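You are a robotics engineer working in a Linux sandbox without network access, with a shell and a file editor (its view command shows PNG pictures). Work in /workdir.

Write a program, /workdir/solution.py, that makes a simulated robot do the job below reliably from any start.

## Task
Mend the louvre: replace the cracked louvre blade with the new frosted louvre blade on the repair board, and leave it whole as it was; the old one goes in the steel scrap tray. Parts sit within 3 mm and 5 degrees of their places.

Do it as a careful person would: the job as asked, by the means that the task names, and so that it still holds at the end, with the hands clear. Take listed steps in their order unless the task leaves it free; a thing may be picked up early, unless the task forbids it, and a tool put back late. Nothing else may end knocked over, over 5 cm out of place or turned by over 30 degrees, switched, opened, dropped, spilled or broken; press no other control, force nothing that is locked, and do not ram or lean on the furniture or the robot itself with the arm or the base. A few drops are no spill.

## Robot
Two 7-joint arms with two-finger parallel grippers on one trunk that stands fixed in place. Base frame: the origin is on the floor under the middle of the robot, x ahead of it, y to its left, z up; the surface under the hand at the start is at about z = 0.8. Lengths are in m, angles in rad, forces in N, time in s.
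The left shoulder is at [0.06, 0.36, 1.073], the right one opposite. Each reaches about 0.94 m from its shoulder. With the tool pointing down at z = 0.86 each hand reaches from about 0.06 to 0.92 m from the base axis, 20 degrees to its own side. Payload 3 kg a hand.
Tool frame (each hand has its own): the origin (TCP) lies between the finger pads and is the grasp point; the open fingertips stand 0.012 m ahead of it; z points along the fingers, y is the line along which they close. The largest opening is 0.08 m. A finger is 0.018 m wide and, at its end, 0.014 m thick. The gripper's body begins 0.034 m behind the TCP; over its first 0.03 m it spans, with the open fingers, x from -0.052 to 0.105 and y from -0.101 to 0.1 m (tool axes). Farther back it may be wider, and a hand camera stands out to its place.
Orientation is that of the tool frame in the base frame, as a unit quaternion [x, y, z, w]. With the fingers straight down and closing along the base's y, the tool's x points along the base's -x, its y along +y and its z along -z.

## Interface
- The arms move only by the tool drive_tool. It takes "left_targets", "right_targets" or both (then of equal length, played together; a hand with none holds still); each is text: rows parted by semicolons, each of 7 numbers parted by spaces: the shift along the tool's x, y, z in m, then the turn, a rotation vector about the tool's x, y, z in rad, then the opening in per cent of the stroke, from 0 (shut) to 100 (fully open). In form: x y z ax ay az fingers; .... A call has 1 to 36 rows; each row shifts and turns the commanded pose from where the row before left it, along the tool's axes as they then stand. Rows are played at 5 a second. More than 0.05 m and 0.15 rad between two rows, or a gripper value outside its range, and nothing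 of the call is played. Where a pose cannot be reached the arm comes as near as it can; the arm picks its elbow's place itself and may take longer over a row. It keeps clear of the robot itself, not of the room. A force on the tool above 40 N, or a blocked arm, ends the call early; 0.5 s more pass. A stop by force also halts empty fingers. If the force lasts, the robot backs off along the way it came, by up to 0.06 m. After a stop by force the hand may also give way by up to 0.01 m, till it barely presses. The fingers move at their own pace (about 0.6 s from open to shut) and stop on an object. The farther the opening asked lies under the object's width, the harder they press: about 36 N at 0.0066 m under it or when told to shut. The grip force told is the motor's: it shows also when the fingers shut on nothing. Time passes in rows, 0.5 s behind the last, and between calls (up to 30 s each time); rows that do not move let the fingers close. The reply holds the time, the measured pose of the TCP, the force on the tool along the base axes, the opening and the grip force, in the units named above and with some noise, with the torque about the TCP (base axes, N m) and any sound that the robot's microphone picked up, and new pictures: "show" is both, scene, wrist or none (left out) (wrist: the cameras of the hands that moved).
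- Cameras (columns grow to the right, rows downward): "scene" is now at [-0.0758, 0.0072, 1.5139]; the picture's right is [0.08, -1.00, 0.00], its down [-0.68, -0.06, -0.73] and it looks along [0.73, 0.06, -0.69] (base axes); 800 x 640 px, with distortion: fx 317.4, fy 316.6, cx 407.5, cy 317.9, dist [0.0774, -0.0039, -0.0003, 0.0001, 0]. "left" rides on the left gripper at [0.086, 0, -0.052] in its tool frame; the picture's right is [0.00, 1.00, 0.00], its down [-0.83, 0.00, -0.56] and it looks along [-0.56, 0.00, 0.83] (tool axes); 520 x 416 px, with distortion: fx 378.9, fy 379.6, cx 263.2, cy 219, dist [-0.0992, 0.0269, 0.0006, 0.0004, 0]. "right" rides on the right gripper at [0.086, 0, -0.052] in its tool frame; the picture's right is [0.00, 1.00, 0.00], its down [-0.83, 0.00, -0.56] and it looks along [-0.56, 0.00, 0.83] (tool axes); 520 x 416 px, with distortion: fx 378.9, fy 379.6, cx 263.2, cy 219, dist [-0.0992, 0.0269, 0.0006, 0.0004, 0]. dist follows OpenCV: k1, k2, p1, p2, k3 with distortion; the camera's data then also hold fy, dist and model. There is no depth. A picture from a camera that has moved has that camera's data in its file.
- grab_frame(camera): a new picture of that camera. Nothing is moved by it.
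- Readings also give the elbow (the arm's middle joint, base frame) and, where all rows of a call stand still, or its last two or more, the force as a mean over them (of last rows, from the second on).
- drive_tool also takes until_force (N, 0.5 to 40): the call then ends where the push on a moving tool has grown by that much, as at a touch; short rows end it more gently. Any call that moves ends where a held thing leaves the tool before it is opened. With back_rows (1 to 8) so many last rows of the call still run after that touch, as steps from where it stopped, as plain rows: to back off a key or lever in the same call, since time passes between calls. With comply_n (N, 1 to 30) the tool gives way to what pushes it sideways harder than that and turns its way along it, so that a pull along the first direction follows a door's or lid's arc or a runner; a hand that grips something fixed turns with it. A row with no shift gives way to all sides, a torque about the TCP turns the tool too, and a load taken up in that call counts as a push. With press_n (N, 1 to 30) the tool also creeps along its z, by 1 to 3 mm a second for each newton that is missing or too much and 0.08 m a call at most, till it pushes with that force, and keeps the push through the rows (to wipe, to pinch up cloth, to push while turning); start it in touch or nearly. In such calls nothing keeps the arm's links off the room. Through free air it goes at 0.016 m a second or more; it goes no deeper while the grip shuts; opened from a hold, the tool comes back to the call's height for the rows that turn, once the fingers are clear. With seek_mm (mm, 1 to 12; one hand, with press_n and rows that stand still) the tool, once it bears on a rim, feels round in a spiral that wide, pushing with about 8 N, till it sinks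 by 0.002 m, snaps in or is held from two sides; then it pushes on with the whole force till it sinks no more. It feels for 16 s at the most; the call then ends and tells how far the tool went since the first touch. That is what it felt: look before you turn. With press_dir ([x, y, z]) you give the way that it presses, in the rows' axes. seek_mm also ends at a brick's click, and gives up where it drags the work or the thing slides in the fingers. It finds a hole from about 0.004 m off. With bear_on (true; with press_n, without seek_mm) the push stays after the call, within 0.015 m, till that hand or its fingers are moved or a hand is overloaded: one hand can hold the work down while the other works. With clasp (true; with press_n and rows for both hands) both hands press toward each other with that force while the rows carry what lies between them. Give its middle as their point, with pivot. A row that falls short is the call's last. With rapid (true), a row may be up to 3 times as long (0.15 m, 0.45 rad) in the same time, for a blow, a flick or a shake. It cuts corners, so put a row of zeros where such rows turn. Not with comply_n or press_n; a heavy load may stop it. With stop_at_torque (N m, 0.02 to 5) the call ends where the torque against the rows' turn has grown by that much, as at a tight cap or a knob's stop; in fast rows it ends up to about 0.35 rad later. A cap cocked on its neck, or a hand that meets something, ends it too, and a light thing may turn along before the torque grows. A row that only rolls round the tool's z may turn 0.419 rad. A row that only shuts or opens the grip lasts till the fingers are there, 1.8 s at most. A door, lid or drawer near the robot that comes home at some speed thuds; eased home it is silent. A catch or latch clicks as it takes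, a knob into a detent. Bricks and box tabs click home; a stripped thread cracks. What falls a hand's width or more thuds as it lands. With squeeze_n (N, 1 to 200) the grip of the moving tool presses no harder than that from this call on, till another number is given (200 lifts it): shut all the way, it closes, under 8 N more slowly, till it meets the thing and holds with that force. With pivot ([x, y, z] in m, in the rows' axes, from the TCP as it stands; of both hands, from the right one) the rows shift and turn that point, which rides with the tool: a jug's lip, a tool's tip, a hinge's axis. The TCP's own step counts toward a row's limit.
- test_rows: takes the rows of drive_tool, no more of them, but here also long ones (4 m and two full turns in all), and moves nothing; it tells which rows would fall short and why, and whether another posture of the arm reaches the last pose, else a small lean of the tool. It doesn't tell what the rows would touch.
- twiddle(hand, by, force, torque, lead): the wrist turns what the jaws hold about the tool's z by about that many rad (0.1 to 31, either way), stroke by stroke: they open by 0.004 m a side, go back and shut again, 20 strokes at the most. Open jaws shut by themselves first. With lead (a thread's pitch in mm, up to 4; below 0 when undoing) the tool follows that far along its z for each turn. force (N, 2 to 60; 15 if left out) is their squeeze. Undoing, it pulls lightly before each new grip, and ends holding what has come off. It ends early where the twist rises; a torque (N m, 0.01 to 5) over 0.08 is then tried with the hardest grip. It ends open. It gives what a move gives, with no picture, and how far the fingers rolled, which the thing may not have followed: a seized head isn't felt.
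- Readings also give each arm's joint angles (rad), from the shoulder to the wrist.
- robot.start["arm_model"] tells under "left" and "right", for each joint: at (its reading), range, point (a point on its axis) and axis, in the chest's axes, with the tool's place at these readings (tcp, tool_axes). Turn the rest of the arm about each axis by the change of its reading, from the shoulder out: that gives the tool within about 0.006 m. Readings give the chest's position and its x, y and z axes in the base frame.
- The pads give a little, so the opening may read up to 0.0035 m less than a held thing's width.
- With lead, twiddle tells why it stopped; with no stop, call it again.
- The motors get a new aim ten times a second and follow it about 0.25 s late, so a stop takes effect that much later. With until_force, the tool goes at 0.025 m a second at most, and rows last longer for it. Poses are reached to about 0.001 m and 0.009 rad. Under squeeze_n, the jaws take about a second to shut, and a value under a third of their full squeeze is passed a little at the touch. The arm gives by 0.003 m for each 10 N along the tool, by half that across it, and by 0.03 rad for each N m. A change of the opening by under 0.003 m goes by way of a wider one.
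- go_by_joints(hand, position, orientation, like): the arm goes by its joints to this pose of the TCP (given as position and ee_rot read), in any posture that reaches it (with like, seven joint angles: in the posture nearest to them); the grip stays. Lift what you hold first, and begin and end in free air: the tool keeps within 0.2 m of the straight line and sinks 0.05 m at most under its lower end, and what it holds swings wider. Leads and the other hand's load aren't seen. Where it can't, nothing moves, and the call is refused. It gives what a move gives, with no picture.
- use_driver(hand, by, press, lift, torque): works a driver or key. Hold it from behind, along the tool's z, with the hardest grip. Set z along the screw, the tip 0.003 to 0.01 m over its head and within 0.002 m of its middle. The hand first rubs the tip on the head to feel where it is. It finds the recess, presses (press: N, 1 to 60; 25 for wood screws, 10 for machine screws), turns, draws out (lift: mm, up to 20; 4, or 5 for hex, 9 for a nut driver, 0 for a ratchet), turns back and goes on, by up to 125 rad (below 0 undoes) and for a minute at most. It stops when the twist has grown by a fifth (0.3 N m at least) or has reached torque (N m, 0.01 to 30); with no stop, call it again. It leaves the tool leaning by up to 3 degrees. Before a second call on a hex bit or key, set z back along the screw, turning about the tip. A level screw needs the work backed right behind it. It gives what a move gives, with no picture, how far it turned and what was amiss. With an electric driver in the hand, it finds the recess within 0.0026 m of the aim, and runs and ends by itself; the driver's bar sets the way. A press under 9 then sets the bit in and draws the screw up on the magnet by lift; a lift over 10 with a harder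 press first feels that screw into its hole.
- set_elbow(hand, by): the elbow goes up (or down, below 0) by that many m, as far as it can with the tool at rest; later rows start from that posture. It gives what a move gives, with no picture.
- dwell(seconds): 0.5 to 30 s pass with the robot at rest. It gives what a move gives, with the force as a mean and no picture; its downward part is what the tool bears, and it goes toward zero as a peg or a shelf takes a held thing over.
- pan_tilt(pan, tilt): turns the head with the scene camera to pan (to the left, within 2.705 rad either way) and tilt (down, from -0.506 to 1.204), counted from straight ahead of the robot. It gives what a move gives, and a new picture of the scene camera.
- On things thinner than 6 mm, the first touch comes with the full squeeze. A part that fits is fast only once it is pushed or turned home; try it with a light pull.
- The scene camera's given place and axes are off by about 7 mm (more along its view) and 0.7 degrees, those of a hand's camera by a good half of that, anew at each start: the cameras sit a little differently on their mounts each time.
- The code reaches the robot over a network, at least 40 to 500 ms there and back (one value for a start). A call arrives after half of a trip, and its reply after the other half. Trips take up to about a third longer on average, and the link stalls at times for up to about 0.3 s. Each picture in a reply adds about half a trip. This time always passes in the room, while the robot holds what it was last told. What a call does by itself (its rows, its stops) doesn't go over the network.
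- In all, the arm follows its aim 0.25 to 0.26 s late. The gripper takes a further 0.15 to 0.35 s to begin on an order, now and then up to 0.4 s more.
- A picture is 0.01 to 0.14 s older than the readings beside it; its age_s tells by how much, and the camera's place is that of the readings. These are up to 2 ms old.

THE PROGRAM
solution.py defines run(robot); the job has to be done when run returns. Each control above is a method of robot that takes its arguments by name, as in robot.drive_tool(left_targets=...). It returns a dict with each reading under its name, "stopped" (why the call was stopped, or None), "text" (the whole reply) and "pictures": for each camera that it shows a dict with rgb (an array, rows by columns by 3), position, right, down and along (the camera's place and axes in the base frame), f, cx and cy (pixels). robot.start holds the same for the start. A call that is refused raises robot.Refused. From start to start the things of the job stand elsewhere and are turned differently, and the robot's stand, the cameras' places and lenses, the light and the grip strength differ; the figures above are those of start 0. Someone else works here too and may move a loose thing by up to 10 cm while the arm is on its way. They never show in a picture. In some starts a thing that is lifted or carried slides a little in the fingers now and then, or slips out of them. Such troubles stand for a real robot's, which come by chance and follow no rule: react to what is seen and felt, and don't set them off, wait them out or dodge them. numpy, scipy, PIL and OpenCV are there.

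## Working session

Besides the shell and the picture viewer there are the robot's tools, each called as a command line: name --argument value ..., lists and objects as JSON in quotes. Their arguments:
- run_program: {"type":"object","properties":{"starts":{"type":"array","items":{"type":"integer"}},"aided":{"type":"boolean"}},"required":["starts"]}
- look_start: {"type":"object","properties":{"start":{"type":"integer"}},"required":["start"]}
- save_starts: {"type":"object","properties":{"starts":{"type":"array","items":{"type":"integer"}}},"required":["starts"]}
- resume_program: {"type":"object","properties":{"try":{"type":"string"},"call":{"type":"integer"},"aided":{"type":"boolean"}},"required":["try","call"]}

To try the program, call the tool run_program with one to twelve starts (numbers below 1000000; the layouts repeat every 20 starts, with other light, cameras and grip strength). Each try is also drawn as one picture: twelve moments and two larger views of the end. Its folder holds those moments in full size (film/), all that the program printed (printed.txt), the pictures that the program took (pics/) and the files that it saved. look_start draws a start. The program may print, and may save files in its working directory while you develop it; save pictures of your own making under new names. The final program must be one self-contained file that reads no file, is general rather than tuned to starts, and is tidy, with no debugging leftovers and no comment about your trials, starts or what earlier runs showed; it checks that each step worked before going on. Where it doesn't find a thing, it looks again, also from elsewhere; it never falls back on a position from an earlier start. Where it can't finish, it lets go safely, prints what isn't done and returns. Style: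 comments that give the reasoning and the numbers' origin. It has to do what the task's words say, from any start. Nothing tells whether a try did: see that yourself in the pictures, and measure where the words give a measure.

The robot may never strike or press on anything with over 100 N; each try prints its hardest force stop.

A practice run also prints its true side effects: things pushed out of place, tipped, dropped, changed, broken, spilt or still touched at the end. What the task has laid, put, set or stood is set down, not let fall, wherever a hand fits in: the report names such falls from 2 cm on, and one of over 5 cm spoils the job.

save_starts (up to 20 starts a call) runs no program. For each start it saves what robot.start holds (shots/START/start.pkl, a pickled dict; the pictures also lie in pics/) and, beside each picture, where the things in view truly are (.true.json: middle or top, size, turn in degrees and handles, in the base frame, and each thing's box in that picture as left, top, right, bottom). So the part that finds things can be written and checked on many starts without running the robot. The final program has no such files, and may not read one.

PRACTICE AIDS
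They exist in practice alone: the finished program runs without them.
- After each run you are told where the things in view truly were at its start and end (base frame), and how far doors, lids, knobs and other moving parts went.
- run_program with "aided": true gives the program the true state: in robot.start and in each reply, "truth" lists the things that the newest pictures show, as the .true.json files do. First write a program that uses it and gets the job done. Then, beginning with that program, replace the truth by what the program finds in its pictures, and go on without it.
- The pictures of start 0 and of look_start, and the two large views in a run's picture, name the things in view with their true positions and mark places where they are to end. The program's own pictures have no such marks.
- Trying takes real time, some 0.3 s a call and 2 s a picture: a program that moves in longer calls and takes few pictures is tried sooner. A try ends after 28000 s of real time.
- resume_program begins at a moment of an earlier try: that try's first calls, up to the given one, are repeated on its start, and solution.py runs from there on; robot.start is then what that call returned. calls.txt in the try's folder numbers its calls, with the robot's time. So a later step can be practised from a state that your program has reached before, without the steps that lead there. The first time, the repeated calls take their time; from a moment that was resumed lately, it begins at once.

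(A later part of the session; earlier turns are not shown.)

```bash
cd /workdir && cat src/b_vision.py
```

```text
# ---------------------------------------------------------------- seeing

class View:
    """One picture and its camera. mount is that camera's error on its mount: a shift and a
    turn in the camera's axes."""

    def __init__(self, camera, picture, mount, in_the_way=()):
        self.camera = camera
        self.mount = mount
        self.in_the_way = list(in_the_way)
        self.rgb = cv2.GaussianBlur(picture["rgb"].astype(np.float32), (0, 0), 0.6)
        self.size = np.array(self.rgb.shape[1::-1])
        axes = np.column_stack([picture["right"], picture["down"], picture["along"]])
        self.told = pose(picture["position"], Rotation.from_matrix(axes).as_matrix())
        self.focal = np.array([picture["f"], picture.get("fy", picture["f"])])
        self.centre = np.array([picture["cx"], picture["cy"]])
        self.lens = picture.get("dist", np.zeros(5))

    @property
    def pose(self):
        return self.told @ pose(self.mount[:3], self.mount[3:])

    def project(self, points):
        """Pixels of points (OpenCV's lens model); far outside for what the lens can't see."""
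        local = apply(inv(self.pose), points)
        depth = np.maximum(local[..., 2], 1e-3)
        x, y = local[..., 0] / depth, local[..., 1] / depth
        k1, k2, p1, p2, k3 = self.lens
        r = x * x + y * y
        radial = 1 + r * (k1 + r * (k2 + r * k3))
        bent = np.stack([x * radial + 2 * p1 * x * y + p2 * (r + 2 * x * x),
                         y * radial + p1 * (r + 2 * y * y) + 2 * p2 * x * y], -1)
        return np.where((r > 3)[..., None], -1000.0, bent * self.focal + self.centre)

    def sees(self, points, others):
        pixels = self.project(points)
        shown = ((pixels > 5) & (pixels < self.size - 6)).all(1)
        shown[shown] = ~hidden(self.pose[:3, 3], points[shown], others + self.in_the_way)
        return shown

    def outline(self, boxes, others, spacing):
        """The edge points of boxes that show here, their pixels and the normals there."""
        points, directions = edge_points(boxes, spacing)
        shown = self.sees(points, boxes + others)
        points, directions = points[shown], directions[shown]
        pixels = self.project(points)
        along = unit(self.project(points + directions * 0.1 * MM) - pixels + 1e-9)
        return points, pixels, along[:, ::-1] * (-1, 1)

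    def sample(self, image, pixels):
        """The image's values at pixels, an array of rows by columns by 2."""
        return cv2.remap(image, pixels.astype(np.float32), None, cv2.INTER_LINEAR)

    def colours(self, points):
        return self.sample(self.rgb, self.project(points)[None])[0]

    def edge_offsets(self, pixels, normals, reach):
        """How far along each normal the picture's nearest clear edge lies, and its contrast
        in grey levels per pixel (0 where there is none within reach)."""
        steps = np.arange(-reach - 1, reach + 1.01, 0.5)
        line = pixels[:, None] + normals[:, None] * steps[:, None]
        sideways = (normals[:, ::-1] * (-1, 1))[:, None]
        # Averaging along the edge keeps grain and texture from counting as edges.
        profile = np.mean([cv2.remap(self.rgb, (line + k * sideways).astype(np.float32), None,
                                     cv2.INTER_CUBIC, borderMode=cv2.BORDER_REPLICATE)
                           for k in (-2, -1, 0, 1, 2)], 0)
        slope = np.linalg.norm(profile[:, 2:] - profile[:, :-2], axis=2)
        before, here, after, steps = slope[:, :-2], slope[:, 1:-1], slope[:, 2:], steps[2:-2]
        merit = ((here > before) & (here >= after) & (here > 6)) * np.sqrt(here) \
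            * np.exp(-0.5 * (steps / (0.6 * reach)) ** 2)
        best = np.arange(len(pixels)), merit.argmax(1)
        a, b, c = before[best], here[best], after[best]
        offsets = steps[best[1]] + 0.25 * (a - c) / np.minimum(a - 2 * b + c, -1e-6)
        return offsets, b * (merit[best] > 0)

    def edge_maps(self, blur):
        """For eight directions, how much each pixel looks like an edge with that normal."""
        dx = cv2.Sobel(self.rgb, cv2.CV_32F, 1, 0) / 4
        dy = cv2.Sobel(self.rgb, cv2.CV_32F, 0, 1) / 4
        slopes = [np.linalg.norm(dx * np.cos(a) + dy * np.sin(a), axis=2).astype(np.float32)
                  for a in np.arange(8) * np.pi / 8]
        maps = []
        for k in range(8):
            excess = np.maximum(slopes[k] - 2 * slopes[(k + 4) % 8], 0)
            maps.append(cv2.GaussianBlur(excess / (excess + 15), (0, 0), blur))
        return np.array(maps)

    def support(self, boxes, others=()):
        """The share of a shape's outline that has an edge within a pixel of it. It is the
        geometric mean over two crossing directions, so that long sides alone can't earn it."""
        points, pixels, normals = self.outline(boxes, list(others), 3 * MM)
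        if len(points) < 10:
            return 0.0
        offsets, contrast = self.edge_offsets(pixels, normals, 2)
        met = normals[(np.abs(offsets) < 1) & (contrast > 10)]
        return float(np.sqrt(max(0, np.linalg.det(met.T @ met)) / (np.linalg.det(normals.T @ normals) + 1e-9)))


def redness(rgb):
    """1 for the keeper's red, 0 for anything as dull as wood or the old blade's orange tag."""
    share = rgb[..., 0] / (rgb.sum(-1) + 10)
    return np.clip((share - 0.52) / 0.06, 0, 1) * (rgb[..., 1] < 1.5 * rgb[..., 2] + 12)


def search(view, boxes, guess, reach, swing, others=(), keep=4):
    """Try a shape on a grid of poses: slid by up to reach along the axes of guess, and turned by
    up to swing about its z. Returns the few poses where its outline lies best on the picture's
    edges. The grid is 2 pixels fine, or coarser with blurred edges and a second pass."""
    middle = apply(guess, np.mean([m[:3, 3] for m, _ in boxes], 0))
    pixel = np.linalg.norm(middle - view.pose[:3, 3]) / view.focal[0]
    step = 2 * pixel
    while np.prod(2 * np.round(np.divide(reach, step)) + 1) > 2500:
        step *= 1.1
    maps = view.edge_maps(0.6 * step / pixel)
    ticks = [np.arange(-round(r / step), round(r / step) + 1) * step for r in reach]
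    slides = np.stack(np.meshgrid(*ticks), -1).reshape(-1, 3)
    # A turn of step / 0.1 m moves the ends of these parts by about one step.
    angles = np.linspace(-swing, swing, 2 * round(swing * 0.1 / step) + 3)
    scores = []
    for angle in angles:
        shape = placed(guess @ turned(EZ, angle), boxes)
        points, directions = edge_points(shape, 12 * MM)
        shown = ~hidden(view.pose[:3, 3], points, shape + list(others) + view.in_the_way)
        points, directions = points[shown], directions[shown]
        along = view.project(points + directions * MM) - view.project(points)
        bins = np.round(np.arctan2(along[:, 0], -along[:, 1]) * 8 / np.pi).astype(int) % 8
        pixels = np.round(view.project(points + (slides @ guess[:3, :3].T)[:, None])).astype(int)
        inside = ((pixels >= 0) & (pixels < view.size)).all(-1)
        pixels[~inside] = 0
        scores.append((maps[bins, pixels[..., 1], pixels[..., 0]] * inside).sum(1) / max(1, len(points)))
    scores, found = np.array(scores), []
    for _ in range(keep):
        turn, slide = np.unravel_index(scores.argmax(), scores.shape)
        best = guess @ pose(slides[slide], angles[turn] * EZ)
        if step > 3 * pixel:
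            best = search(view, boxes, best, np.minimum(reach, 1.5 * step), 15 * step, others, 1)[0]
        found.append(best)
        scores[max(0, turn - 2):turn + 3, np.abs(slides - slides[slide]).max(1) < 2.5 * step] = -1
    return found


class Target:
    """A shape to be fitted: where it is thought to be, and how far (one standard deviation,
    shifts then turns, in its own axes) it may be from there."""

    def __init__(self, boxes, guess, spread):
        self.boxes, self.guess, self.spread = boxes, guess, np.array(spread, float)
        self.pose = guess

    @property
    def shape(self):
        return placed(self.pose, self.boxes)


# A hand camera is said to sit about 4 mm and 0.4 degrees off its given place.
HAND_MOUNT = np.repeat([4 * MM, 0.4 * DEG], 3)
# What stands on the board is level and at the board's height; only x, y and heading are open.
STANDING = (20 * MM, 20 * MM, 0.2 * MM, 0.001, 0.001, 0.2)
# Neighbouring points of an edge share their error, so each counts as less than its 0.3 pixel.
PIXEL_SPREAD = 1.5


def fit(views, targets, mounts, reaches=(4, 3, 2, 1.5, 1.5), others=()):
    """Move the targets, and the cameras on their mounts, until the outlines lie on the edges in
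    all views (robust Gauss-Newton, seeking edges ever nearer). mounts gives each camera's error
    as (mean, covariance); returns the same after these views."""
    cameras = sorted({view.camera for view in views})
    blocks = [slice(6 * k, 6 * k + 6) for k in range(len(cameras) + len(targets))]
    of_camera, of_target = dict(zip(cameras, blocks)), blocks[len(cameras):]
    prior = np.zeros((6 * len(blocks),) * 2)
    for camera, block in of_camera.items():
        prior[block, block] = np.linalg.inv(mounts[camera][1])
    state = np.zeros(len(prior))
    for target, block in zip(targets, of_target):
        prior[block, block] = np.diag(target.spread ** -2.0)
        away = inv(target.guess) @ target.pose
        state[block] = np.r_[away[:3, 3], rotvec(away)]
    information = prior

    def take_state():
        for view in views:
            view.mount = mounts[view.camera][0] + state[of_camera[view.camera]]
        for target, block in zip(targets, of_target):
            target.pose = target.guess @ pose(state[block][:3], state[block][3:])

    take_state()
    outlines = []
    for target, block in zip(targets, of_target):
        rest = [b for t in targets if t is not target for b in t.shape] + list(others)
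        for view in views:
            points, _, normals = view.outline(target.shape, rest, 3 * MM)
            if len(points):
                outlines.append((view, target, block, apply(inv(target.pose), points), normals))
    if not outlines:
        return mounts
    for reach in reaches:
        rows, misses, weights = [], [], []
        for view, target, block, local, normals in outlines:
            points = apply(target.pose, local)
            pixels = view.project(points)
            offsets, contrast = view.edge_offsets(pixels, normals, reach)
            # How many pixels the outline moves along its normal for a shift of the point.
            pull = np.column_stack([((view.project(points + 1e-5 * e) - pixels) * normals).sum(1)
                                    for e in np.eye(3)]) / 1e-5
            row = np.zeros((len(points), len(state)))
            for where, body, sign in ((block, target.pose, 1), (of_camera[view.camera], view.pose, -1)):
                twist = np.cross(points - body[:3, 3], pull)
                row[:, where] = sign * np.hstack([pull @ body[:3, :3], twist @ body[:3, :3]])
            rows.append(row)
            misses.append(offsets)
            weights.append(np.minimum(contrast / 25, 1) ** 2 / PIXEL_SPREAD ** 2)
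        rows, misses, weights = np.vstack(rows), np.concatenate(misses), np.concatenate(weights)
        step = np.zeros(len(state))
        for _ in range(8):
            trust = weights / (1 + ((misses - rows @ step) / (0.3 * reach)) ** 2)
            information = prior + (rows.T * trust) @ rows
            step = np.linalg.solve(information, (rows.T * trust) @ misses - prior @ state)
        state = state + step
        take_state()
    covariance = np.linalg.inv(information)
    return {**mounts, **{camera: (mounts[camera][0] + state[block], covariance[block, block])
                         for camera, block in of_camera.items()}}


def find(view, target, mounts, reach, swing, others=()):
    """Fit a target from where it is and from the best places of a search round there, since a fit
    only finds edges a few pixels away. It is left where most of its outline is borne out;
    returns that share."""
    tries = []
    for start in [target.pose, *search(view, target.boxes, target.pose, reach, swing, others)]:
        trial = Target(target.boxes, start, target.spread)
        fit([view], [trial], mounts, others=others)
        tries.append((view.support(trial.shape, others), trial.pose))
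    support, target.pose = max(tries, key=lambda t: t[0])
    return support


def hand_eye(views, places):
    """The louvre's pose and both hand cameras' errors on their mounts that best explain where
    each view by itself puts the louvre (places)."""
    corners = np.array([(0, y, z) for y in (-0.1, 0.1) for z in (0, 0.24)] + [(-0.06, 0, 0.1)])

    def unpack(x):
        return pose((x[0], x[1], BOARD_Z), x[2] * EZ), {"left": x[3:9], "right": x[9:]}

    def misses(x):
        louvre, errors = unpack(x)
        out = [x[3:] / np.tile(HAND_MOUNT, 2)]
        for view, place in zip(views, places):
            error = errors[view.camera]
            expected = apply(inv(view.told @ pose(error[:3], error[3:])) @ louvre, corners)
            out.append((expected - apply(inv(view.pose) @ place, corners)).ravel() / (0.5 * MM))
        return np.concatenate(out)

    return unpack(least_squares(misses, np.r_[places[0][:2, 3], heading(places[0]), np.zeros(12)]).x)


def mount_prior(offset, angle):
    return np.zeros(6), np.diag([offset ** 2] * 3 + [angle ** 2] * 3)


def louvre_shape(blades=(0, 1, 2), keeper=True, fine=True):
    """The frame with the blades of these slots and perhaps the keeper; fine adds the small parts."""
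    shape = FRAME + [b for k in blades for b in placed(SEATS[k], BLADE)]
    if keeper:
        shape = shape + placed(KEEPER_SEAT, KEEPER)
    if fine:
        shape = shape + RAILS + ([] if keeper else SOCKET_MOUTH)
    return shape


def spot_louvre(view):
    """The whole louvre's rough pose. The keeper is the only tall red thing, so the place on the
    board where an upright bar looks reddest is the socket; the edges then give the heading."""
    xs, ys = np.arange(0.15, 0.85, 4 * MM), np.arange(-0.5, 0.5, 3 * MM)
    feet = np.stack(np.meshgrid(xs, ys, BOARD_Z + KEEPER_SEAT[2, 3]), -1).reshape(-1, 1, 3)
    bars = view.project(feet + np.outer(np.linspace(SOCKET_DEPTH, 0.24, 20), EZ))
    red = redness(view.rgb).astype(np.float32)
    scores = np.concatenate([view.sample(red, part).mean(1) for part in np.array_split(bars, 4)])
    if scores.max() < 0.5:
        return None
    foot = feet[scores > 0.95 * scores.max(), 0].mean(0)
    shape = placed(inv(KEEPER_SEAT), louvre_shape(fine=False))
    return search(view, shape, pose(foot), (0.03, 0.02, 0), 50 * DEG, keep=1)[0] @ inv(KEEPER_SEAT)
```

```bash
cd /workdir && cat src/c_hand.py src/z_run.py dev/build.sh dev/debug.py
```

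```text
# ---------------------------------------------------------------- moving

class Hand:
    """One arm. aim is where its tool was last told to be, pose where it was last read.
    What it holds is load (a shape), at the pose grip in the tool frame."""

    def __init__(self, robot, side):
        self.robot, self.side = robot, side
        self.out = 1 if side == "left" else -1
        self.read(robot.start)
        self.aim, self.opening = self.pose, min(self.gap, STROKE)
        self.load, self.grip, self.width = [], np.eye(4), 0.0

    def read(self, reply):
        turn = Rotation.from_quat(reply[self.side + "_ee_rot"]).as_matrix()
        self.pose = pose(reply[self.side + "_position"], turn)
        self.gap = reply[self.side + "_finger_gap"]

    @property
    def shape(self):
        return placed(self.pose, hand_shape(self.gap))

    @property
    def held(self):
        """The load's pose in the base frame."""
        return self.pose @ self.grip

    def play(self, steps, **options):
        """Drive through (pose, opening) pairs, one row each; returns why it was stopped, if so."""
        for first in range(0, len(steps), 36):
            rows = []
            for goal, opening in steps[first:first + 36]:
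                step = inv(self.aim) @ goal
                rows.append(" ".join(f"{n:.6f}" for n in (*step[:3, 3], *rotvec(step), 100 * opening / STROKE)))
                self.aim, self.opening = goal, opening
            reply = self.robot.drive_tool(**{self.side + "_targets": "; ".join(rows)}, **options)
            self.read(reply)
            if reply["stopped"]:
                self.aim = self.pose
                return reply["stopped"]
        return None

    def steps(self, way, step, turn=0.13):
        """Rows of at most step (m) and turn (rad) through the poses of way."""
        out = []
        for start, goal in zip([self.aim, *way], way):
            distance, angle = difference(start, goal)
            count = int(max(1, np.ceil(distance / step), np.ceil(angle / turn)))
            out += [(between(start, goal, (k + 1) / count), self.opening) for k in range(count)]
        return out

    def go(self, *way, step=0.035, opening=None):
        """Move through free air and come to rest."""
        if opening is not None:
            self.opening = opening
        stopped = self.play(self.steps([*way, way[-1]], step))
        self.check_load()
        distance, angle = difference(self.pose, way[-1])
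        if stopped or distance > 0.01 or angle > 0.05:
            self.aim = self.pose
            raise Failed(f"the {self.side} hand did not get where it was sent ({stopped or 'out of reach'})")

    def settle(self):
        """Take out what the tool is off its aim, about 1 mm after a long move. Turns of less
        than 0.005 rad are left, as the joints stick at first and would then overshoot."""
        goal, self.aim = self.aim, self.pose
        if difference(self.pose, goal)[1] < 0.005:
            self.aim = pose(self.pose[:3, 3], goal[:3, :3])
        self.go(goal)

    def feel(self, *way, force=3.0):
        """Creep along way; True if a touch ended it. The louvre only slides at 5 N or more."""
        stopped = self.play(self.steps(way, 3 * MM, 0.03), until_force=force)
        self.check_load()
        return stopped is not None

    def fingers(self, opening, squeeze=200):
        """Open or shut on the spot; four rows and the call's end outlast the fingers' travel."""
        self.play([(self.aim, opening)] * 4, squeeze_n=squeeze)

    def take(self, shape, place, width):
        """Note what the shut fingers hold; False if the gap is not that thing's width."""
        if abs(self.gap - width) > 3 * MM:
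            return False
        self.load, self.grip, self.width = shape, inv(self.pose) @ place, width
        return True

    def let_go(self, opening):
        self.load = []
        self.fingers(opening)

    def check_load(self):
        if self.load and self.gap < self.width - 3 * MM:
            self.load = []
            raise Slipped(f"a part slipped out of the {self.side} hand")


def looking(eye, target, down):
    """The tool pose from which its camera looks from eye at target, with down low in the picture."""
    along = unit(np.subtract(target, eye))
    right = unit(np.cross(down, along))
    return pose(eye, np.column_stack([right, np.cross(along, right), along])) @ inv(CAMERA_ON_TOOL)


def run(robot):
    job = Job(robot)
    try:
        job.survey()
        job.lift_keeper(job.left)
        job.pull_old_blade()
        job.scrap_old_blade()
        job.seat_keeper(job.left)
        job.lift_keeper(job.right)
        job.take_new_blade()
        job.insert_new_blade()
        job.seat_keeper(job.right)
    except Failed as why:
        print("Not done:", why)
#!/bin/bash
cd /workdir; if [ "$1" = final ]; then cat src/[a-z]_*.py > solution.py; else cat src/[a-z]_*.py dev/debug.py > solution.py; fi; python3 -m py_compile solution.py && wc -l solution.py


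# ======== development hooks
import pickle, sys, time, traceback
np.set_printoptions(suppress=True, precision=2, linewidth=220)
def _six(p): return np.r_[p[:3, 3] * 1e3, rotvec(p) * 1e3].round(1)
def _where():
    f = sys._getframe(2); names = []
    while f:
        if isinstance(f.f_locals.get('self'), Job): names.append(f'{f.f_code.co_name}:{f.f_lineno}')
        f = f.f_back
    return names[-1] if names else ''
class _Spy:
    def __init__(s, r): s.r = r; s.start = r.start; s.Refused = r.Refused; s.n = 0; s.pics = 0; s.log = [s.strip(r.start)]; s.seen = {}; s.note(r.start); s.last = r.start
    def strip(s, rep): return {k: ({c: {a: b for a, b in p.items() if a != 'rgb'} for c, p in v.items()} if k == 'pictures' else v) for k, v in rep.items()}
    def note(s, rep):
        for t in rep.get('truth') or []:
            nm = t['name']
            if nm in ('louvre frame', 'steel scrap tray', 'repair board'):
                v = np.array(list(t.get('centre', t.get('top')))[:2] + [t['yaw'] / 1000]) * 1e3
                if nm not in s.seen or np.abs(v - s.seen[nm]).max() > 1.5: print('   TRUTH', nm, v); s.seen[nm] = v
    def __getattr__(s, k):
        fn = getattr(s.r, k)
        def call(**a):
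            rep = fn(**a); s.n += 1; s.pics += len(rep['pictures']); s.last = rep; s.log.append(s.strip(rep)); s.note(rep)
            snd = [l for l in rep['text'].split('\n') if any(w in l for w in ('sound', 'hear', 'microphone', 'short', 'reach'))]
            if snd: print('   SAID', s.n, snd)
            return rep
        return call
_play = Hand.play
def _play2(self, steps, **o):
    r = _play(self, steps, **o); rep = self.robot.last; s = self.side
    print(f"#{self.robot.n} t{rep['clock']} {_where()} {s[0]} rows {len(steps)} at {self.pose[:3,3]*1e3} err {_six(inv(steps[-1][0]) @ self.pose)} F {rep[s+'_contact_force']} gap {self.gap} q {np.round(rep[s+'_joint angles'],1)}", (r or '')[:110])
    return r
Hand.play = _play2
_fit = fit
def fit(views, targets, mounts, *a, **k):
    t0 = time.time(); r = _fit(views, targets, mounts, *a, **k)
    oth = list(k.get('others', a[1] if len(a) > 1 else ()))
    for t in targets:
        rest = [b for u in targets if u is not t for b in u.shape] + oth
        print('   fit', _where(), [v.camera[0] + str(getattr(v, 'n', '')) for v in views], len(t.boxes), 'at', t.pose[:3, 3] * 1e3, round(heading(t.pose) / DEG, 2), 'moved', _six(inv(t.guess) @ t.pose), 'sup', [round(v.support(t.shape, rest), 2) for v in views], '%.1fs' % (time.time() - t0))
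    if len(views) > 2: print('   mounts', {c: (m[0] * 1e3, np.sqrt(np.diag(m[1])) * 1e3) for c, m in r.items() if c != 'scene'})
    _FITS.append(([(getattr(v, 'n', 0), v.camera, v.mount, v.in_the_way) for v in views], [(t.boxes, t.guess, t.spread, t.pose) for t in targets], oth))
    return r
_FITS = []
_vinit = View.__init__
def _vinit2(self, *a, **k): _vinit(self, *a, **k); self.n = _SPY[0].pics if _SPY else 0
View.__init__ = _vinit2
_SPY = []
_run = run
def run(robot):
    spy = _Spy(robot); _SPY[:] = [spy]
    try: _run(spy)
    except Exception: traceback.print_exc(file=sys.stdout)
    pickle.dump((spy.log, _FITS), open('log.pkl', 'wb'))
```

```bash
cd /workdir && cat src/d_job.py
```

```text
# ---------------------------------------------------------------- the job

KEEPER_WIDTH = 0.016
BLADE_THICKNESS = 0.005
# Spreads of a part held in the fingers: it may have slid or turned between the pads, but the pads
# keep its middle plane. For the keeper that plane's normal is y, for a blade z.
HELD_KEEPER = (4 * MM, 1 * MM, 4 * MM, 0.015, 0.06, 0.015)
HELD_BLADE = (4 * MM, 4 * MM, 1 * MM, 0.02, 0.02, 0.06)


def at_blade(hand, depth, flatter=0.0):
    """The tool in a blade's frame: fingers across its front edge, the TCP depth inside that edge.
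    Each hand turns its camera to its own side, which its wrist reaches with the elbow up."""
    closing = EZ if hand.side == "left" else -EZ
    return shift(x=depth - BLADE_HALF_WIDTH) @ turned(EY, -flatter) @ tool_axes(EX, closing)


class Job:
    def __init__(self, robot):
        self.robot = robot
        self.left, self.right = Hand(robot, "left"), Hand(robot, "right")
        # The mounts' errors are those given for this robot's cameras.
        self.mounts = {"scene": mount_prior(7 * MM, 0.7 * DEG),
                       "left": mount_prior(4 * MM, 0.4 * DEG), "right": mount_prior(4 * MM, 0.4 * DEG)}
        self.louvre = self.rack = self.tray = self.slot = None
        self.blades, self.keeper_in = {0, 1, 2}, True

    # ------------------------------------------------------------ looking

    @property
    def louvre_boxes(self):
        return louvre_shape(self.blades, self.keeper_in)

    @property
    def seat(self):
        return self.louvre @ SEATS[self.slot]

    def look(self, hand):
        other = self.left if hand is self.right else self.right
        picture = self.robot.grab_frame(camera=hand.side)["pictures"][hand.side]
        return View(hand.side, picture, self.mounts[hand.side][0], hand.shape[:4] + other.shape)

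    def loads(self, but=None):
        return [b for hand in (self.left, self.right) if hand is not but for b in placed(hand.held, hand.load)]

    def locate(self, view, boxes, guess, name, others=(), reach=(0.12, 0.12), swing=30 * DEG):
        """A standing thing's pose: fitted from where it was, else sought all round that place."""
        others = list(others) + self.loads()
        for start in range(3):
            if start == 1:
                guess = search(view, boxes, guess, (0.025, 0.025), 6 * DEG, others)
            if start == 2:
                guess = search(view, boxes, guess, reach, swing, others)
            target = Target(boxes, guess, STANDING)
            fit([view], [target], self.mounts, others=others)
            if view.support(target.shape, others) > 0.45:
                return target.pose
        raise Failed(f"the {name} was not seen")

    def see_louvre(self, hand):
        view = self.look(hand)
        self.louvre = self.locate(view, self.louvre_boxes, self.louvre, "louvre")
        return view

    def rest(self, hand):
        hand.go(pose((0.40, self.louvre[1, 3] + 0.36 * hand.out, 1.2)) @ DOWN)

    def overview(self, hand, aside):
        eye, target = (-0.20, aside, 0.37), (0, aside / 2, 0.11)
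        hand.go(self.louvre @ looking(eye, target, EX), opening=STROKE)
        return self.see_louvre(hand)

    def survey(self):
        scene = View("scene", self.robot.start["pictures"]["scene"], self.mounts["scene"][0])
        self.louvre = spot_louvre(scene)
        self.rack = search(scene, RACK + RACK_BLOCK + placed(RACK_SEAT, BLADE),
                           pose(self.louvre[:3, 3] + (0, 0.2, 0)), (0.12, 0.10), 15 * DEG)
        self.rest(self.left)
        views = []
        for hand, side in ((self.right, -1), (self.left, 1)):
            views.append(self.overview(hand, 0.06 * side))
            hand.go(self.louvre @ shift(y=0.03 * side) @ SEATS[1] @ at_blade(hand, -0.11))
            views.append(self.see_louvre(hand))
            if hand is self.right:
                self.tray = pose(self.louvre[:3, 3] + (0, -0.24, 0))
                hand.go(self.louvre @ shift(-0.13, -0.05, 0.32) @ DOWN, self.tray @ looking((-0.15, -0.02, 0.42), (0, 0, 0), EX))
                self.tray = self.locate(self.look(hand), TRAY, self.tray, "tray", placed(self.louvre, self.louvre_boxes))
                self.rest(hand)
        hand.go(self.louvre @ shift(-0.13, 0.03, 0.32) @ DOWN)
        louvre = Target(self.louvre_boxes, self.louvre, STANDING)
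        self.mounts = fit(views, [louvre], self.mounts)
        self.louvre = louvre.pose
        self.slot = 1

    def measure(self, holder, spread):
        """Fit the louvre and what holder holds to a picture from each hand."""
        views = [self.look(self.left), self.look(self.right)]
        louvre = Target(self.louvre_boxes, self.louvre, STANDING)
        part = Target(holder.load, holder.held, spread)
        fit(views, [louvre, part], self.mounts, (12, 8, 6, 4, 2.5, 1.5, 1.5), self.loads(but=holder))
        self.louvre, holder.grip = louvre.pose, inv(holder.pose) @ part.pose

    def way_round(self, hand):
        """From in front of the slots to beside the louvre, a blade's half length clear of it."""
        return [self.louvre @ shift(-0.13, 0, 0.25) @ turned(EY, 75 * DEG) @ at_blade(hand, BLADE_HALF_WIDTH),
                self.louvre @ pose((-0.145, 0.12 * hand.out, 0.27), (0, 0, -45 * DEG * hand.out)) @ DOWN]

    # ------------------------------------------------------------ steps

    def lift_keeper(self, hand):
        top = KEEPER_SEAT @ shift(z=0.221) @ DOWN
        hand.go(self.louvre @ shift(-0.04, 0, 0.07) @ top, self.louvre @ shift(z=0.05) @ top, opening=0.04)
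        self.see_louvre(hand)
        hand.go(self.louvre @ shift(z=0.038) @ top)
        hand.settle()
        if hand.feel(self.louvre @ top):
            raise Failed("the hand met something above the keeper")
        hand.fingers(0)
        if not hand.take(KEEPER, self.louvre @ KEEPER_SEAT, KEEPER_WIDTH):
            raise Failed("the keeper was missed")
        self.keeper_in = False
        hand.go(shift(z=0.026) @ hand.aim, step=0.006)
        hand.go(self.louvre @ shift(-0.08, 0, 0.06) @ top, self.louvre @ shift(-0.12, 0.22 * hand.out, 0.325) @ DOWN, step=0.025)

    def seat_keeper(self, hand):
        other = self.left if hand is self.right else self.right

        def holding(out, high):
            return self.louvre @ shift(-out, 0, high) @ KEEPER_SEAT @ inv(hand.grip)

        hand.go(holding(0.08, 0.06), holding(0.01, 0.022), step=0.02)
        eye = (-0.20, 0.16, 0.28) if other is self.left else (-0.16, -0.31, 0.28)
        other.go(self.louvre @ looking(eye, (-0.04, -0.062, 0.125), EZ), opening=STROKE)
        for _ in range(2):
            self.measure(hand, HELD_KEEPER)
            hand.go(holding(0, 0.016), step=0.005)
            hand.settle()
        hand.feel(holding(0, -0.002))
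        self.measure(hand, HELD_KEEPER)
        if (inv(self.louvre @ KEEPER_SEAT) @ hand.held)[2, 3] > 0.003:
            raise Failed("the keeper would not go in")
        hand.let_go(0.04)
        self.keeper_in = True
        hand.go(shift(z=0.05) @ hand.aim, step=0.015)
        self.see_louvre(other)
        self.rest(other)
        self.rest(hand)

    def pull_old_blade(self):
        hand = self.right
        flatter = 9 * DEG
        hand.go(*self.way_round(hand)[::-1], self.seat @ at_blade(hand, -0.06, flatter),
                self.seat @ at_blade(hand, -0.04, flatter), opening=0.02)
        self.see_louvre(hand)
        hand.go(self.seat @ at_blade(hand, -0.02, flatter))
        hand.settle()
        hand.feel(self.seat @ at_blade(hand, 0.002, flatter))
        hand.fingers(0, squeeze=10)
        hand.go(self.seat @ shift(x=-0.018) @ at_blade(hand, 0.002), step=0.002)
        hand.fingers(0)
        if not hand.take(BLADE, self.seat @ shift(x=-0.018), BLADE_THICKNESS):
            raise Failed("the cracked blade was missed")
        self.blades.remove(self.slot)
        hand.go(self.seat @ shift(x=-0.09) @ at_blade(hand, 0.002), step=0.006)

    def scrap_old_blade(self):
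        hand = self.right

        def lean(angle):
            return tool_axes((0, np.cos(angle), -np.sin(angle)), (0, np.sin(angle), np.cos(angle)))

        hand.go(*self.way_round(hand), self.tray @ shift(-0.08, -0.02, 0.28) @ lean(85 * DEG), step=0.025)
        self.tray = self.locate(self.look(hand), TRAY, self.tray, "tray", placed(self.louvre, self.louvre_boxes))
        foot = self.tray @ shift(0, TRAY_HALF_WIDTH - 0.0055, TRAY_FLOOR + 0.0015)
        touch = foot @ lean(55 * DEG) @ shift(z=-0.078)
        hand.go(shift(z=0.10) @ touch, shift(z=0.008) @ touch, step=0.02)
        hand.feel(shift(z=-0.006) @ touch)
        hand.load = []
        steps = []
        for share in np.linspace(0, 1, 16):
            tilt, gap = (52 - 36 * share) * DEG, min(0.03, 0.011 + 0.045 * share)
            edge = shift(0, -0.08 * np.cos(tilt), 0.08 * np.sin(tilt))
            steps.append((foot @ edge @ lean((55 + 10 * share) * DEG) @ shift(y=gap / 2 - 0.002), gap))
        hand.play(steps[:1] * 2 + steps)
        hand.go(hand.aim @ shift(z=-0.02), step=0.005)
        hand.go(shift(z=0.12) @ hand.aim, self.tray @ shift(-0.08, -0.02, 0.28) @ lean(85 * DEG))
        self.look(hand)
        self.rest(hand)

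    def take_new_blade(self):
        hand = self.left
        louvre = placed(self.louvre, self.louvre_boxes)
        hand.go(self.rack @ looking((-0.15, 0.09, 0.31), (0, 0, 0.04), EX), opening=STROKE)
        view = self.look(hand)
        self.rack = self.locate(view, RACK + RACK_BLOCK + placed(RACK_SEAT, BLADE), self.rack, "rack", louvre)
        blade = Target(BLADE, self.rack @ RACK_SEAT, (0.3 * MM, 20 * MM, 1 * MM, 0.015, 0.05, 0.002))
        rack = Target(RACK + RACK_BLOCK, self.rack, STANDING)
        fit([view], [rack, blade], self.mounts, others=louvre)
        self.rack = rack.pose
        top = apply(inv(self.rack) @ blade.pose, (-BLADE_HALF_WIDTH, 0, 0))
        middle = top[0]

        def grasp(x, up=0.0, aside=0.0):
            return self.rack @ shift(x, top[1] + aside, top[2] - 0.004 + up) @ DOWN

        def room(x):
            return min(clearance(placed(grasp(x, up), hand_shape(0.025)), louvre) for up in (0, 0.025))

        places = sorted(np.arange(-0.08, 0.051, 0.005), key=lambda x: max(-x, 1.6 * x))
        place = next(x for x in places if room(x) > 0.008)
        slid = float(np.clip(place, -0.055, 0.025))
        hand.go(grasp(place, 0.15, 0.06), grasp(place, 0.025, 0.06), grasp(place, 0.025), opening=0.025, step=0.025)
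        hand.settle()
        hand.feel(grasp(place))
        if abs(slid - middle) > 0.015:
            hand.fingers(0)
            hand.go(grasp(place, 0.002), grasp(place + slid - middle, 0.002), grasp(place + slid - middle), step=0.008)
            hand.fingers(0.025)
            hand.go(grasp(place), step=0.015)
            middle = slid
        hand.fingers(0)
        if not hand.take(BLADE, grasp(middle) @ inv(at_blade(hand, 0.004)), BLADE_THICKNESS):
            raise Failed("the new blade was missed")
        hand.go(grasp(place, 0.026), step=0.008)
        hand.go(grasp(place, 0.03, 0.06), grasp(place, 0.18, 0.06), grasp(-0.13, 0.19, 0.03), step=0.02)

    def insert_new_blade(self):
        hand = self.left

        def holding(out, high=0.0):
            return self.seat @ shift(-out, 0, high) @ inv(hand.grip)

        hand.go(*self.way_round(hand)[::-1], holding(0.10), holding(0.085, 1.5 * MM), step=0.025)
        self.right.go(self.louvre @ pose((-0.15, -0.21, 0.30), (0, 0, 30 * DEG)) @ DOWN, step=0.025)
        for _ in range(2):
            self.measure(hand, HELD_BLADE)
            hand.go(holding(0.075, 1.5 * MM), step=0.005)
            hand.settle()
        depth = inv(hand.grip)[0, 3] + BLADE_HALF_WIDTH
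        if hand.feel(holding(0.056, 1.5 * MM), holding(0.052, 0.6 * MM), holding(0.013 + depth, 0.6 * MM), force=4):
            raise Failed("the new blade would not go in")
        self.look(self.right)
        hand.let_go(0.02)
        hand.go(self.seat @ at_blade(hand, -0.04, 9 * DEG), step=0.008)
        self.look(self.right)
        hand.fingers(0)
        hand.feel(self.seat @ at_blade(hand, 0.002 - FINGERTIP, 9 * DEG), force=2.5)
        hand.go(self.seat @ at_blade(hand, -0.06, 9 * DEG), step=0.02)
        self.blades.add(self.slot)
        self.see_louvre(hand)
        hand.go(*self.way_round(hand))
        self.rest(hand)
```

```bash
cd /workdir && cat dev/lib.py dev/t7.py dev/t8.py dev/show.py dev/dry.py dev/kin.py; ls runs runs/008_start0 runs/008_start0/* | head -120
```

```text
import sys,json,glob,pickle,time
import numpy as np, cv2
np.set_printoptions(suppress=True,precision=2,linewidth=200)
exec(''.join(open(f).read() for f in sorted(glob.glob('/workdir/src/[a-y]_*.py'))))
def loadpic(f):
    d=json.load(open(f[:-4]+'.json')); d={k:(np.array(v) if isinstance(v,list) else v) for k,v in d.items()}
    d['rgb']=cv2.imread(f)[:,:,::-1].copy(); return d
def truth(i):
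    t=json.load(open(f'/workdir/shots/{i%20}/pics/000_scene.true.json'))['things']
    g=lambda n:[x for x in t if x['name']==n]
    fr=g('louvre frame')[0]; nb=[b for b in g('frosted louvre blade') if b['tilt']>80][0]; tr=g('steel scrap tray')[0]
    P=lambda c,y: pose((c[0],c[1],BOARD_Z),(0,0,y*DEG))
    return P(fr['centre'],fr['yaw']+90),P(nb['centre'],nb['yaw']),P(tr['top'],tr['yaw']+90)
def xyy(p): return np.array([p[0,3]*1e3,p[1,3]*1e3,heading(p)/DEG])
def overlay(v,shapes,s=2):
    im=cv2.resize((255*(np.clip(v.rgb[:,:,::-1],0,255)/255.)**0.8).astype(np.uint8),None,fx=s,fy=s,interpolation=cv2.INTER_CUBIC)
    cols=[(255,0,255),(0,255,0),(255,255,0),(0,255,255)]
    for k,sh in enumerate(shapes):
        for x,y in v.outline(sh,[b for o in shapes if o is not sh for b in o],0.0015)[1]: im[int((y+.5)*s),int((x+.5)*s)]=cols[k%4]
    return im
def runpics(run):
    d='/workdir/runs/%03d_start%s'%(int(run.split('/')[0]),run.split('/')[1])
    fs=sorted(glob.glob(d+'/pics/*.png'))[2:]
    return d,fs,pickle.load(open(d+'/log.pkl','rb'))
def runview(fs,n,mount=None,way=None):
    cam=fs[n].split('_')[-1][:-4]
    v=View(cam,loadpic(fs[n]),np.zeros(6) if mount is None else mount)
    v.in_the_way=list(way) if way is not None else placed(v.told@inv(CAMERA_ON_TOOL),hand_shape(0.08)[:4]) if cam!='scene' else []
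    return v
def six(p): return np.r_[p[:3,3]*1e3,rotvec(p)*1e3].round(1)
from lib import *
for run in sys.argv[1:]:
    d,fs,(log,fits)=runpics(run); fr,rk,tr=truth(int(run.split('/')[1]))
    sc=View('scene',loadpic(fs[0]),np.zeros(6)); g=spot_louvre(sc); g0=g
    tight={c:mount_prior(0.2*MM,0.0007) for c in('left','right')}
    views=[runview(fs,n) for n in(1,2,4,5)]; places=[]; sups=[]; t0=time.time()
    for k,v in enumerate(views):
        T=Target(louvre_shape(),g,(20*MM,20*MM,6*MM,.01,.01,.2))
        sups.append(find(v,T,tight,(0.025,0.025,0.008) if k==0 else (.012,.012,.008),5*DEG if k==0 else 2*DEG)); places.append(T.pose); g=pose((*T.pose[:2,3],BOARD_Z),(0,0,heading(T.pose)))
    t1=time.time()
    lou,err=hand_eye(views,places)
    T=Target(louvre_shape(),lou,STANDING)
    for v,pl in zip(views,places): print('      ',v.camera,six(inv(inv(v.told@pose(err[v.camera][:3],err[v.camera][3:]))@lou@shift(z=.12))@inv(v.pose)@pl@shift(z=.12)))
    m=fit(views,[T],{c:(err[c],np.diag(HAND_MOUNT**2)) for c in err},(2.5,1.5,1.5))
    print(run,'scene',xyy(g0)-xyy(fr),'single',np.round(sups,2),'ls',xyy(lou)-xyy(fr),'joint',xyy(T.pose)-xyy(fr),round(T.pose[2,3]*1e3,2),np.round([v.support(T.shape) for v in views],2),'%.1f %.1f'%(t1-t0,time.time()-t1))
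    print('    ',{c:m[c][0]*1e3 for c in m})
    v=runview(fs,3,m['right'][0]); t0=time.time()
    T2=Target(TRAY,pose(lou[:3,3]+(0,-.24,0)),STANDING); su=find(v,T2,{c:(m[c][0],tight[c][1]) for c in m},(.12,.12,0),25*DEG,T.shape)
    print('     tray',xyy(T2.pose)-xyy(tr),round(su,2),'%.1f'%(time.time()-t0))
from lib import *
ims=[]
for run in sys.argv[1:]:
    d,fs,(log,fits)=runpics(run); fr,rk,tr=truth(int(run.split('/')[1]))
    v=runview(fs,3); lou=placed(fr,louvre_shape())
    m={'right':(np.zeros(6),np.diag(HAND_MOUNT**2))}
    for p in search(v,TRAY,pose(fr[:3,3]+(0,-.24,0)),(.12,.12,0),25*DEG,lou)+[tr]:
        T=Target(TRAY,p,STANDING); fit([v],[T],m,others=lou); print(run,xyy(p)-xyy(tr),xyy(T.pose)-xyy(tr),round(v.support(T.shape,lou),2)); 
        if p is not tr: v.mount=np.zeros(6)
    ims.append(overlay(v,[T.shape],2)[100:700,200:840])
cv2.imwrite('../v/m.png',np.hstack(ims))
# show.py run [call numbers...] : overlays of the last fit on each picture
from lib import *
import os
run='/workdir/runs/%03d_start%s'%(int(sys.argv[1].split('/')[0]),sys.argv[1].split('/')[1])
log,fits=pickle.load(open(run+'/log.pkl','rb'))
want=[a for a in sys.argv[2:] if not a.startswith('-')]
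opt={a[1]:a[2:] for a in sys.argv[2:] if a.startswith('-')}
s=float(opt.get('s',1.2)); cols=int(opt.get('c',3))
ims=[]
for k,f in enumerate(sorted(glob.glob(run+'/pics/*.png'))):
    cam=os.path.basename(f)[:-4].split('_')[1]; n=max(0,k-2)
    if (want and str(n) not in want) or (not want and n==0): continue
    use=[(v,F) for F in fits for v in F[0] if v[0]==n and v[1]==cam]
    if use and 'r' not in opt:
        v,F=use[-1]; V=View(cam,loadpic(f),v[2],list(v[3])+list(F[2])); im=overlay(V,[placed(t[3],t[0]) for t in F[1]],s)
    else: im=overlay(View(cam,loadpic(f),np.zeros(6)),[],s)
    im=cv2.resize(im,(int(520*s),int(416*s)),interpolation=cv2.INTER_AREA)
    cv2.putText(im,f'{n} {cam}',(4,16),0,0.6,(0,255,255),2); ims.append(im)
cols=min(cols,len(ims))
while len(ims)%cols: ims.append(ims[0]*0)
cv2.imwrite('/workdir/v/m.png',np.vstack([np.hstack(ims[i:i+cols]) for i in range(0,len(ims),cols)]))
# dry run of the motions on true layouts, printing small clearances
from lib import *
import lib, kin
exec(open('/workdir/src/z_run.py').read(),lib.__dict__)
class R:
    class Refused(Exception): pass
    def __init__(s,i): s.start=pickle.load(open(f'/workdir/shots/{i}/start.pkl','rb'))
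def where():
    f=sys._getframe(2); n=[]
    while f:
        if isinstance(f.f_locals.get('self'),lib.Job): n.append(f'{f.f_code.co_name}:{f.f_lineno}')
        f=f.f_back
    return n[-1]
def segd(a,b,c,d):
    t=np.linspace(0,1,12)[:,None]; return np.linalg.norm((a+t*(b-a))[:,None]-(c+t*(d-c))[None],axis=2).min()
def fast(some,others):
    A=[b for b in some if any(np.linalg.norm(b[0][:3,3]-o[0][:3,3])<np.linalg.norm(b[1])+np.linalg.norm(o[1])+0.03 for o in others)]
    B=[o for o in others if any(np.linalg.norm(b[0][:3,3]-o[0][:3,3])<np.linalg.norm(b[1])+np.linalg.norm(o[1])+0.03 for b in A)]
    if not(A and B): return 1
    least=1
    for f,g in((A,B),(B,A)):
        pts=np.vstack([apply(m,UNIT(h)) for m,h in f])
        for m,h in g:
            o=np.abs((pts-m[:3,3])@m[:3,:3])-h; least=min(least,(np.linalg.norm(np.maximum(o,0),axis=1)+np.minimum(o.max(1),0)).min())
    return least
_U={}
def UNIT(h):
    k=tuple(np.round(h,5))
    if k not in _U: _U[k]=edge_points([(np.eye(4),h)],0.006)[0]
    return _U[k]
res={}
for i in [int(a) for a in sys.argv[1:]] or range(20):
    fr,rk,tr=truth(i); robot=R(i); J=[None]; Q={}; K={n:kin.Kin(robot.start,n) for n in('left','right')}
    P={}
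    for n in K: Q[n]=K[n].at.copy(); P[n]=K[n].fk(Q[n])[3]
    def play(h,steps,**o):
        j=J[0]; oth=j.left if h is j.right else j.right; w=where()
        def rec(k,v,lim):
            if v<lim: d=res.setdefault((w,h.side[0],k),{}); d[i]=min(d.get(i,9),v)
        prev=h.aim
        for k,(g,op) in enumerate(steps):
            big=difference(prev,g)[0]>0.008 or difference(prev,g)[1]>0.05 or k==len(steps)-1
            if not big: continue
            prev=g
            gap=max(op,h.width if h.load else 0); sh=placed(g,hand_shape(gap)); ld=placed(g@h.grip,h.load)
            lou=placed(fr,louvre_shape(j.blades,j.keeper_in,False)); rack=placed(rk,RACK+RACK_BLOCK+(placed(RACK_SEAT,BLADE) if not J[1] else [])); tray=placed(tr,TRAY)
            bench=[box((-300,300),(-400,400),(-20,0),fr)]
            rec('body-louvre',fast(sh[4:],lou),0.008); rec('body-rest',fast(sh[4:],rack+tray+bench),0.010)
            rec('fing',fast(sh[:4],lou+rack+tray),0.004)
            if ld: rec('load',fast(ld,lou+rack+tray),0.008); rec('load-hand',fast(ld,oth.shape+placed(oth.held,oth.load)),0.015)
            rec('hands',fast(sh,oth.shape),0.03)
            if oth.load: rec('hand-oload',fast(sh,placed(oth.held,oth.load)),0.015)
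            q,e,m,Pn=K[h.side].ik(g[:3,3],g[:3,:3],Q[h.side],16); Q[h.side]=q; P[h.side]=Pn
            rec('ik',-e,-0.003)
            a,b=P['left'],P['right']
            rec('arms',min(segd(a[x],a[y],b[u],b[v]) for x,y in((3,4),(4,6)) for u,v in((3,4),(4,6)))-0.15,0.02)
        h.aim,h.opening=steps[-1]; h.pose=h.aim; h.gap=max(h.opening,h.width if h.load else 0)
    def take(h,shape,place,width):
        h.load,h.grip,h.width=shape,inv(h.pose)@place,width; h.gap=width
        if h.side=='left' and shape is lib.BLADE: J[1]=True
        return True
    lib.Hand.play=play; lib.Hand.take=take
    lib.spot_louvre=lambda v:fr; lib.search=lambda *a,**k:rk; lib.fit=lambda v,t,m,*a,**k:m
    lib.Job.look=lambda s,h:None
    lib.Job.locate=lambda s,v,b,g,name,*a,**k:{'louvre':fr,'tray':tr,'rack':rk}[name]
    if hasattr(lib,'DRY'): pass
    init=lib.Job.__dict__.get('_i',lib.Job.__init__); lib.Job._i=init
    def ini(s,r): init(s,r); J[:]=[s,False]
    lib.Job.__init__=ini
    exec(open('/workdir/dev/dry_patch.py').read())
    lib.run(robot)
src=''.join(open(f).read() for f in sorted(glob.glob('/workdir/src/[a-y]_*.py'))).split('\n')
for k,d in sorted(res.items(),key=lambda r:int(r[0][0].split(':')[1])):
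    v=np.array(list(d.values()))
    if k[2] in('fing','hand-oload') and np.ptp(v)<0.002 and len(d)>1: continue
    print(*k,{i:round(v*1e3) for i,v in d.items()},'|',src[int(k[0].split(':')[1])-1].strip()[:50])
import numpy as np, pickle, json
from scipy.spatial.transform import Rotation as Rot
np.set_printoptions(suppress=True,precision=2,linewidth=160)
def Rz(a): return Rot.from_rotvec([0,0,a]).as_matrix()
def Ry(a): return Rot.from_rotvec([0,a,0]).as_matrix()
def Rx(a): return Rot.from_rotvec([a,0,0]).as_matrix()
class Kin:
    def __init__(s,start,n):
        m=start['arm_model'][n]; s.at=np.array(m['at']); s.lim=np.array(m['range']); s.pt=np.array(m['point'])+start['chest position']; s.ax=np.array(m['axis']); s.ax/=np.linalg.norm(s.ax,axis=1)[:,None]
        s.tcp=np.array(m['tcp'])+start['chest position']; s.R=np.array(m['tool_axes']).T
    def fk(s,q):
        R=np.eye(3); t=np.zeros(3); P=[];A=[]
        Qs=Rot.from_rotvec(s.ax*(q-s.at)[:,None]).as_matrix()
        for i in range(7):
            P.append(R@s.pt[i]+t); A.append(R@s.ax[i]); t=t+R@(s.pt[i]-Qs[i]@s.pt[i]); R=R@Qs[i]
        p=R@s.tcp+t; P=np.array(P); A=np.array(A)
        return p,R@s.R,np.r_[np.cross(A,p-P).T,A.T],P
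    def ik(s,p,R,q,N=80):
        q=np.array(q,float); mid=s.lim.mean(1); half=(s.lim[:,1]-s.lim[:,0])/2
        for it in range(N):
            a,B,J,P=s.fk(q); e=np.r_[p-a,Rot.from_matrix(R@B.T).as_rotvec()]
            Ji=J.T@np.linalg.inv(J@J.T+1e-3*np.eye(6)); z=(q-mid)/half
            dq=Ji@e+(np.eye(7)-Ji@J)@(-0.5*z**3)*(it<N*0.7); dq*=min(1,0.4/np.abs(dq).max()); q=np.clip(q+dq,s.lim[:,0],s.lim[:,1])
        return q,np.linalg.norm(e),np.min(np.minimum(q-s.lim[:,0],s.lim[:,1]-q)),P
def layout(i):
    t=json.load(open(f'/workdir/shots/{i}/pics/000_scene.true.json'))['things']
    g=lambda n:[x for x in t if x['name']==n]
    fr=g('louvre frame')[0]; nb=[b for b in g('frosted louvre blade') if b['tilt']>80][0]; tr=g('steel scrap tray')[0]
    return np.array(fr['centre'])*[1,1,0],np.radians(fr['yaw']+90),np.array(nb['centre']),np.radians(nb['yaw']),np.array(tr['top']),np.radians(tr['yaw']+90)
def axes(z,y):
    z=np.array(z,float);y=np.array(y,float); return np.array([np.cross(y,z),y,z]).T
if __name__=='__main__':
    st=pickle.load(open('/workdir/shots/0/start.pkl','rb'))
    c,s_=np.cos(np.radians(35)),np.sin(np.radians(35))
    for n in('left','right'):
        K=Kin(st,n)
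        for sg in(1,-1):
            print(n,'camera','left' if sg>0 else 'right')
            for i in(0,1,4,6,10,11,13,14,15,17,18):
                C,yaw,*_=layout(i); F=Rz(yaw); R=F@axes([c,0,-s_],[sg*s_,0,sg*c]); o=F@[-c,0,s_]
                best=None
                for q7 in(-2.5,-0.8,1):
                  for q1 in(-1,0,1):
                    q0=K.at.copy(); q0[6]=q7; q0[0]=q1;q0[2]=-q1
                    r=K.ik(C+[0,0,.93]+0.12*o,R,q0)
                    if r[1]<2e-3 and(best is None or r[2]>best[2]): best=r
                if best is None: print(i,'none'); continue
                r2=K.ik(C+[0,0,.93]+0.03*o,R,best[0])
                print(i,best[0],round(best[2],2),'elbow',best[3][3],'wrist',best[3][4],'|',r2[0],round(r2[2],2))
runs/008_start0/calls.txt
runs/008_start0/film.png
runs/008_start0/log.pkl
runs/008_start0/printed.txt
runs/008_start0/solution.py

runs:
002_start1
003_start0
004_start0
005_start0
006_start0
007_start0
008_start0
008_start10
008_start14
008_start15

runs/008_start0:
calls.txt
film
film.png
log.pkl
pics
printed.txt
solution.py

runs/008_start0/film:
00_0s.png
01_20s.png
02_37s.png
03_61s.png
04_78s.png
05_95s.png
06_111s.png
07_134s.png
08_162s.png
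09_195s.png
10_220s.png
11_245s.png

runs/008_start0/pics:
000_left.json
000_left.png
000_right.json
000_right.png
000_scene.json
000_scene.png
004_right.json
004_right.png
007_right.json
007_right.png
010_right.json
010_right.png
014_left.json
014_left.png
017_left.json
017_left.png
021_left.json
021_left.png
032_right.json
032_right.png
044_right.json
044_right.png
053_right.json
053_right.png
058_left.json
058_left.png
059_right.json
059_right.png
063_left.json
063_left.png
064_right.json
064_right.png
069_left.json
069_left.png
070_right.json
070_right.png
073_right.json
073_right.png
078_right.json
078_right.png
088_left.json
088_left.png
099_left.json
099_left.png
100_right.json
100_right.png
104_left.json
104_left.png
105_right.json
105_right.png
110_right.json
110_right.png
113_right.json
113_right.png
118_left.json
118_left.png
124_left.json
124_left.png
125_right.json
125_right.png
128_left.json
128_left.png
129_right.json
129_right.png
134_left.json
134_left.png
135_right.json
135_right.png
138_left.json
138_left.png
```

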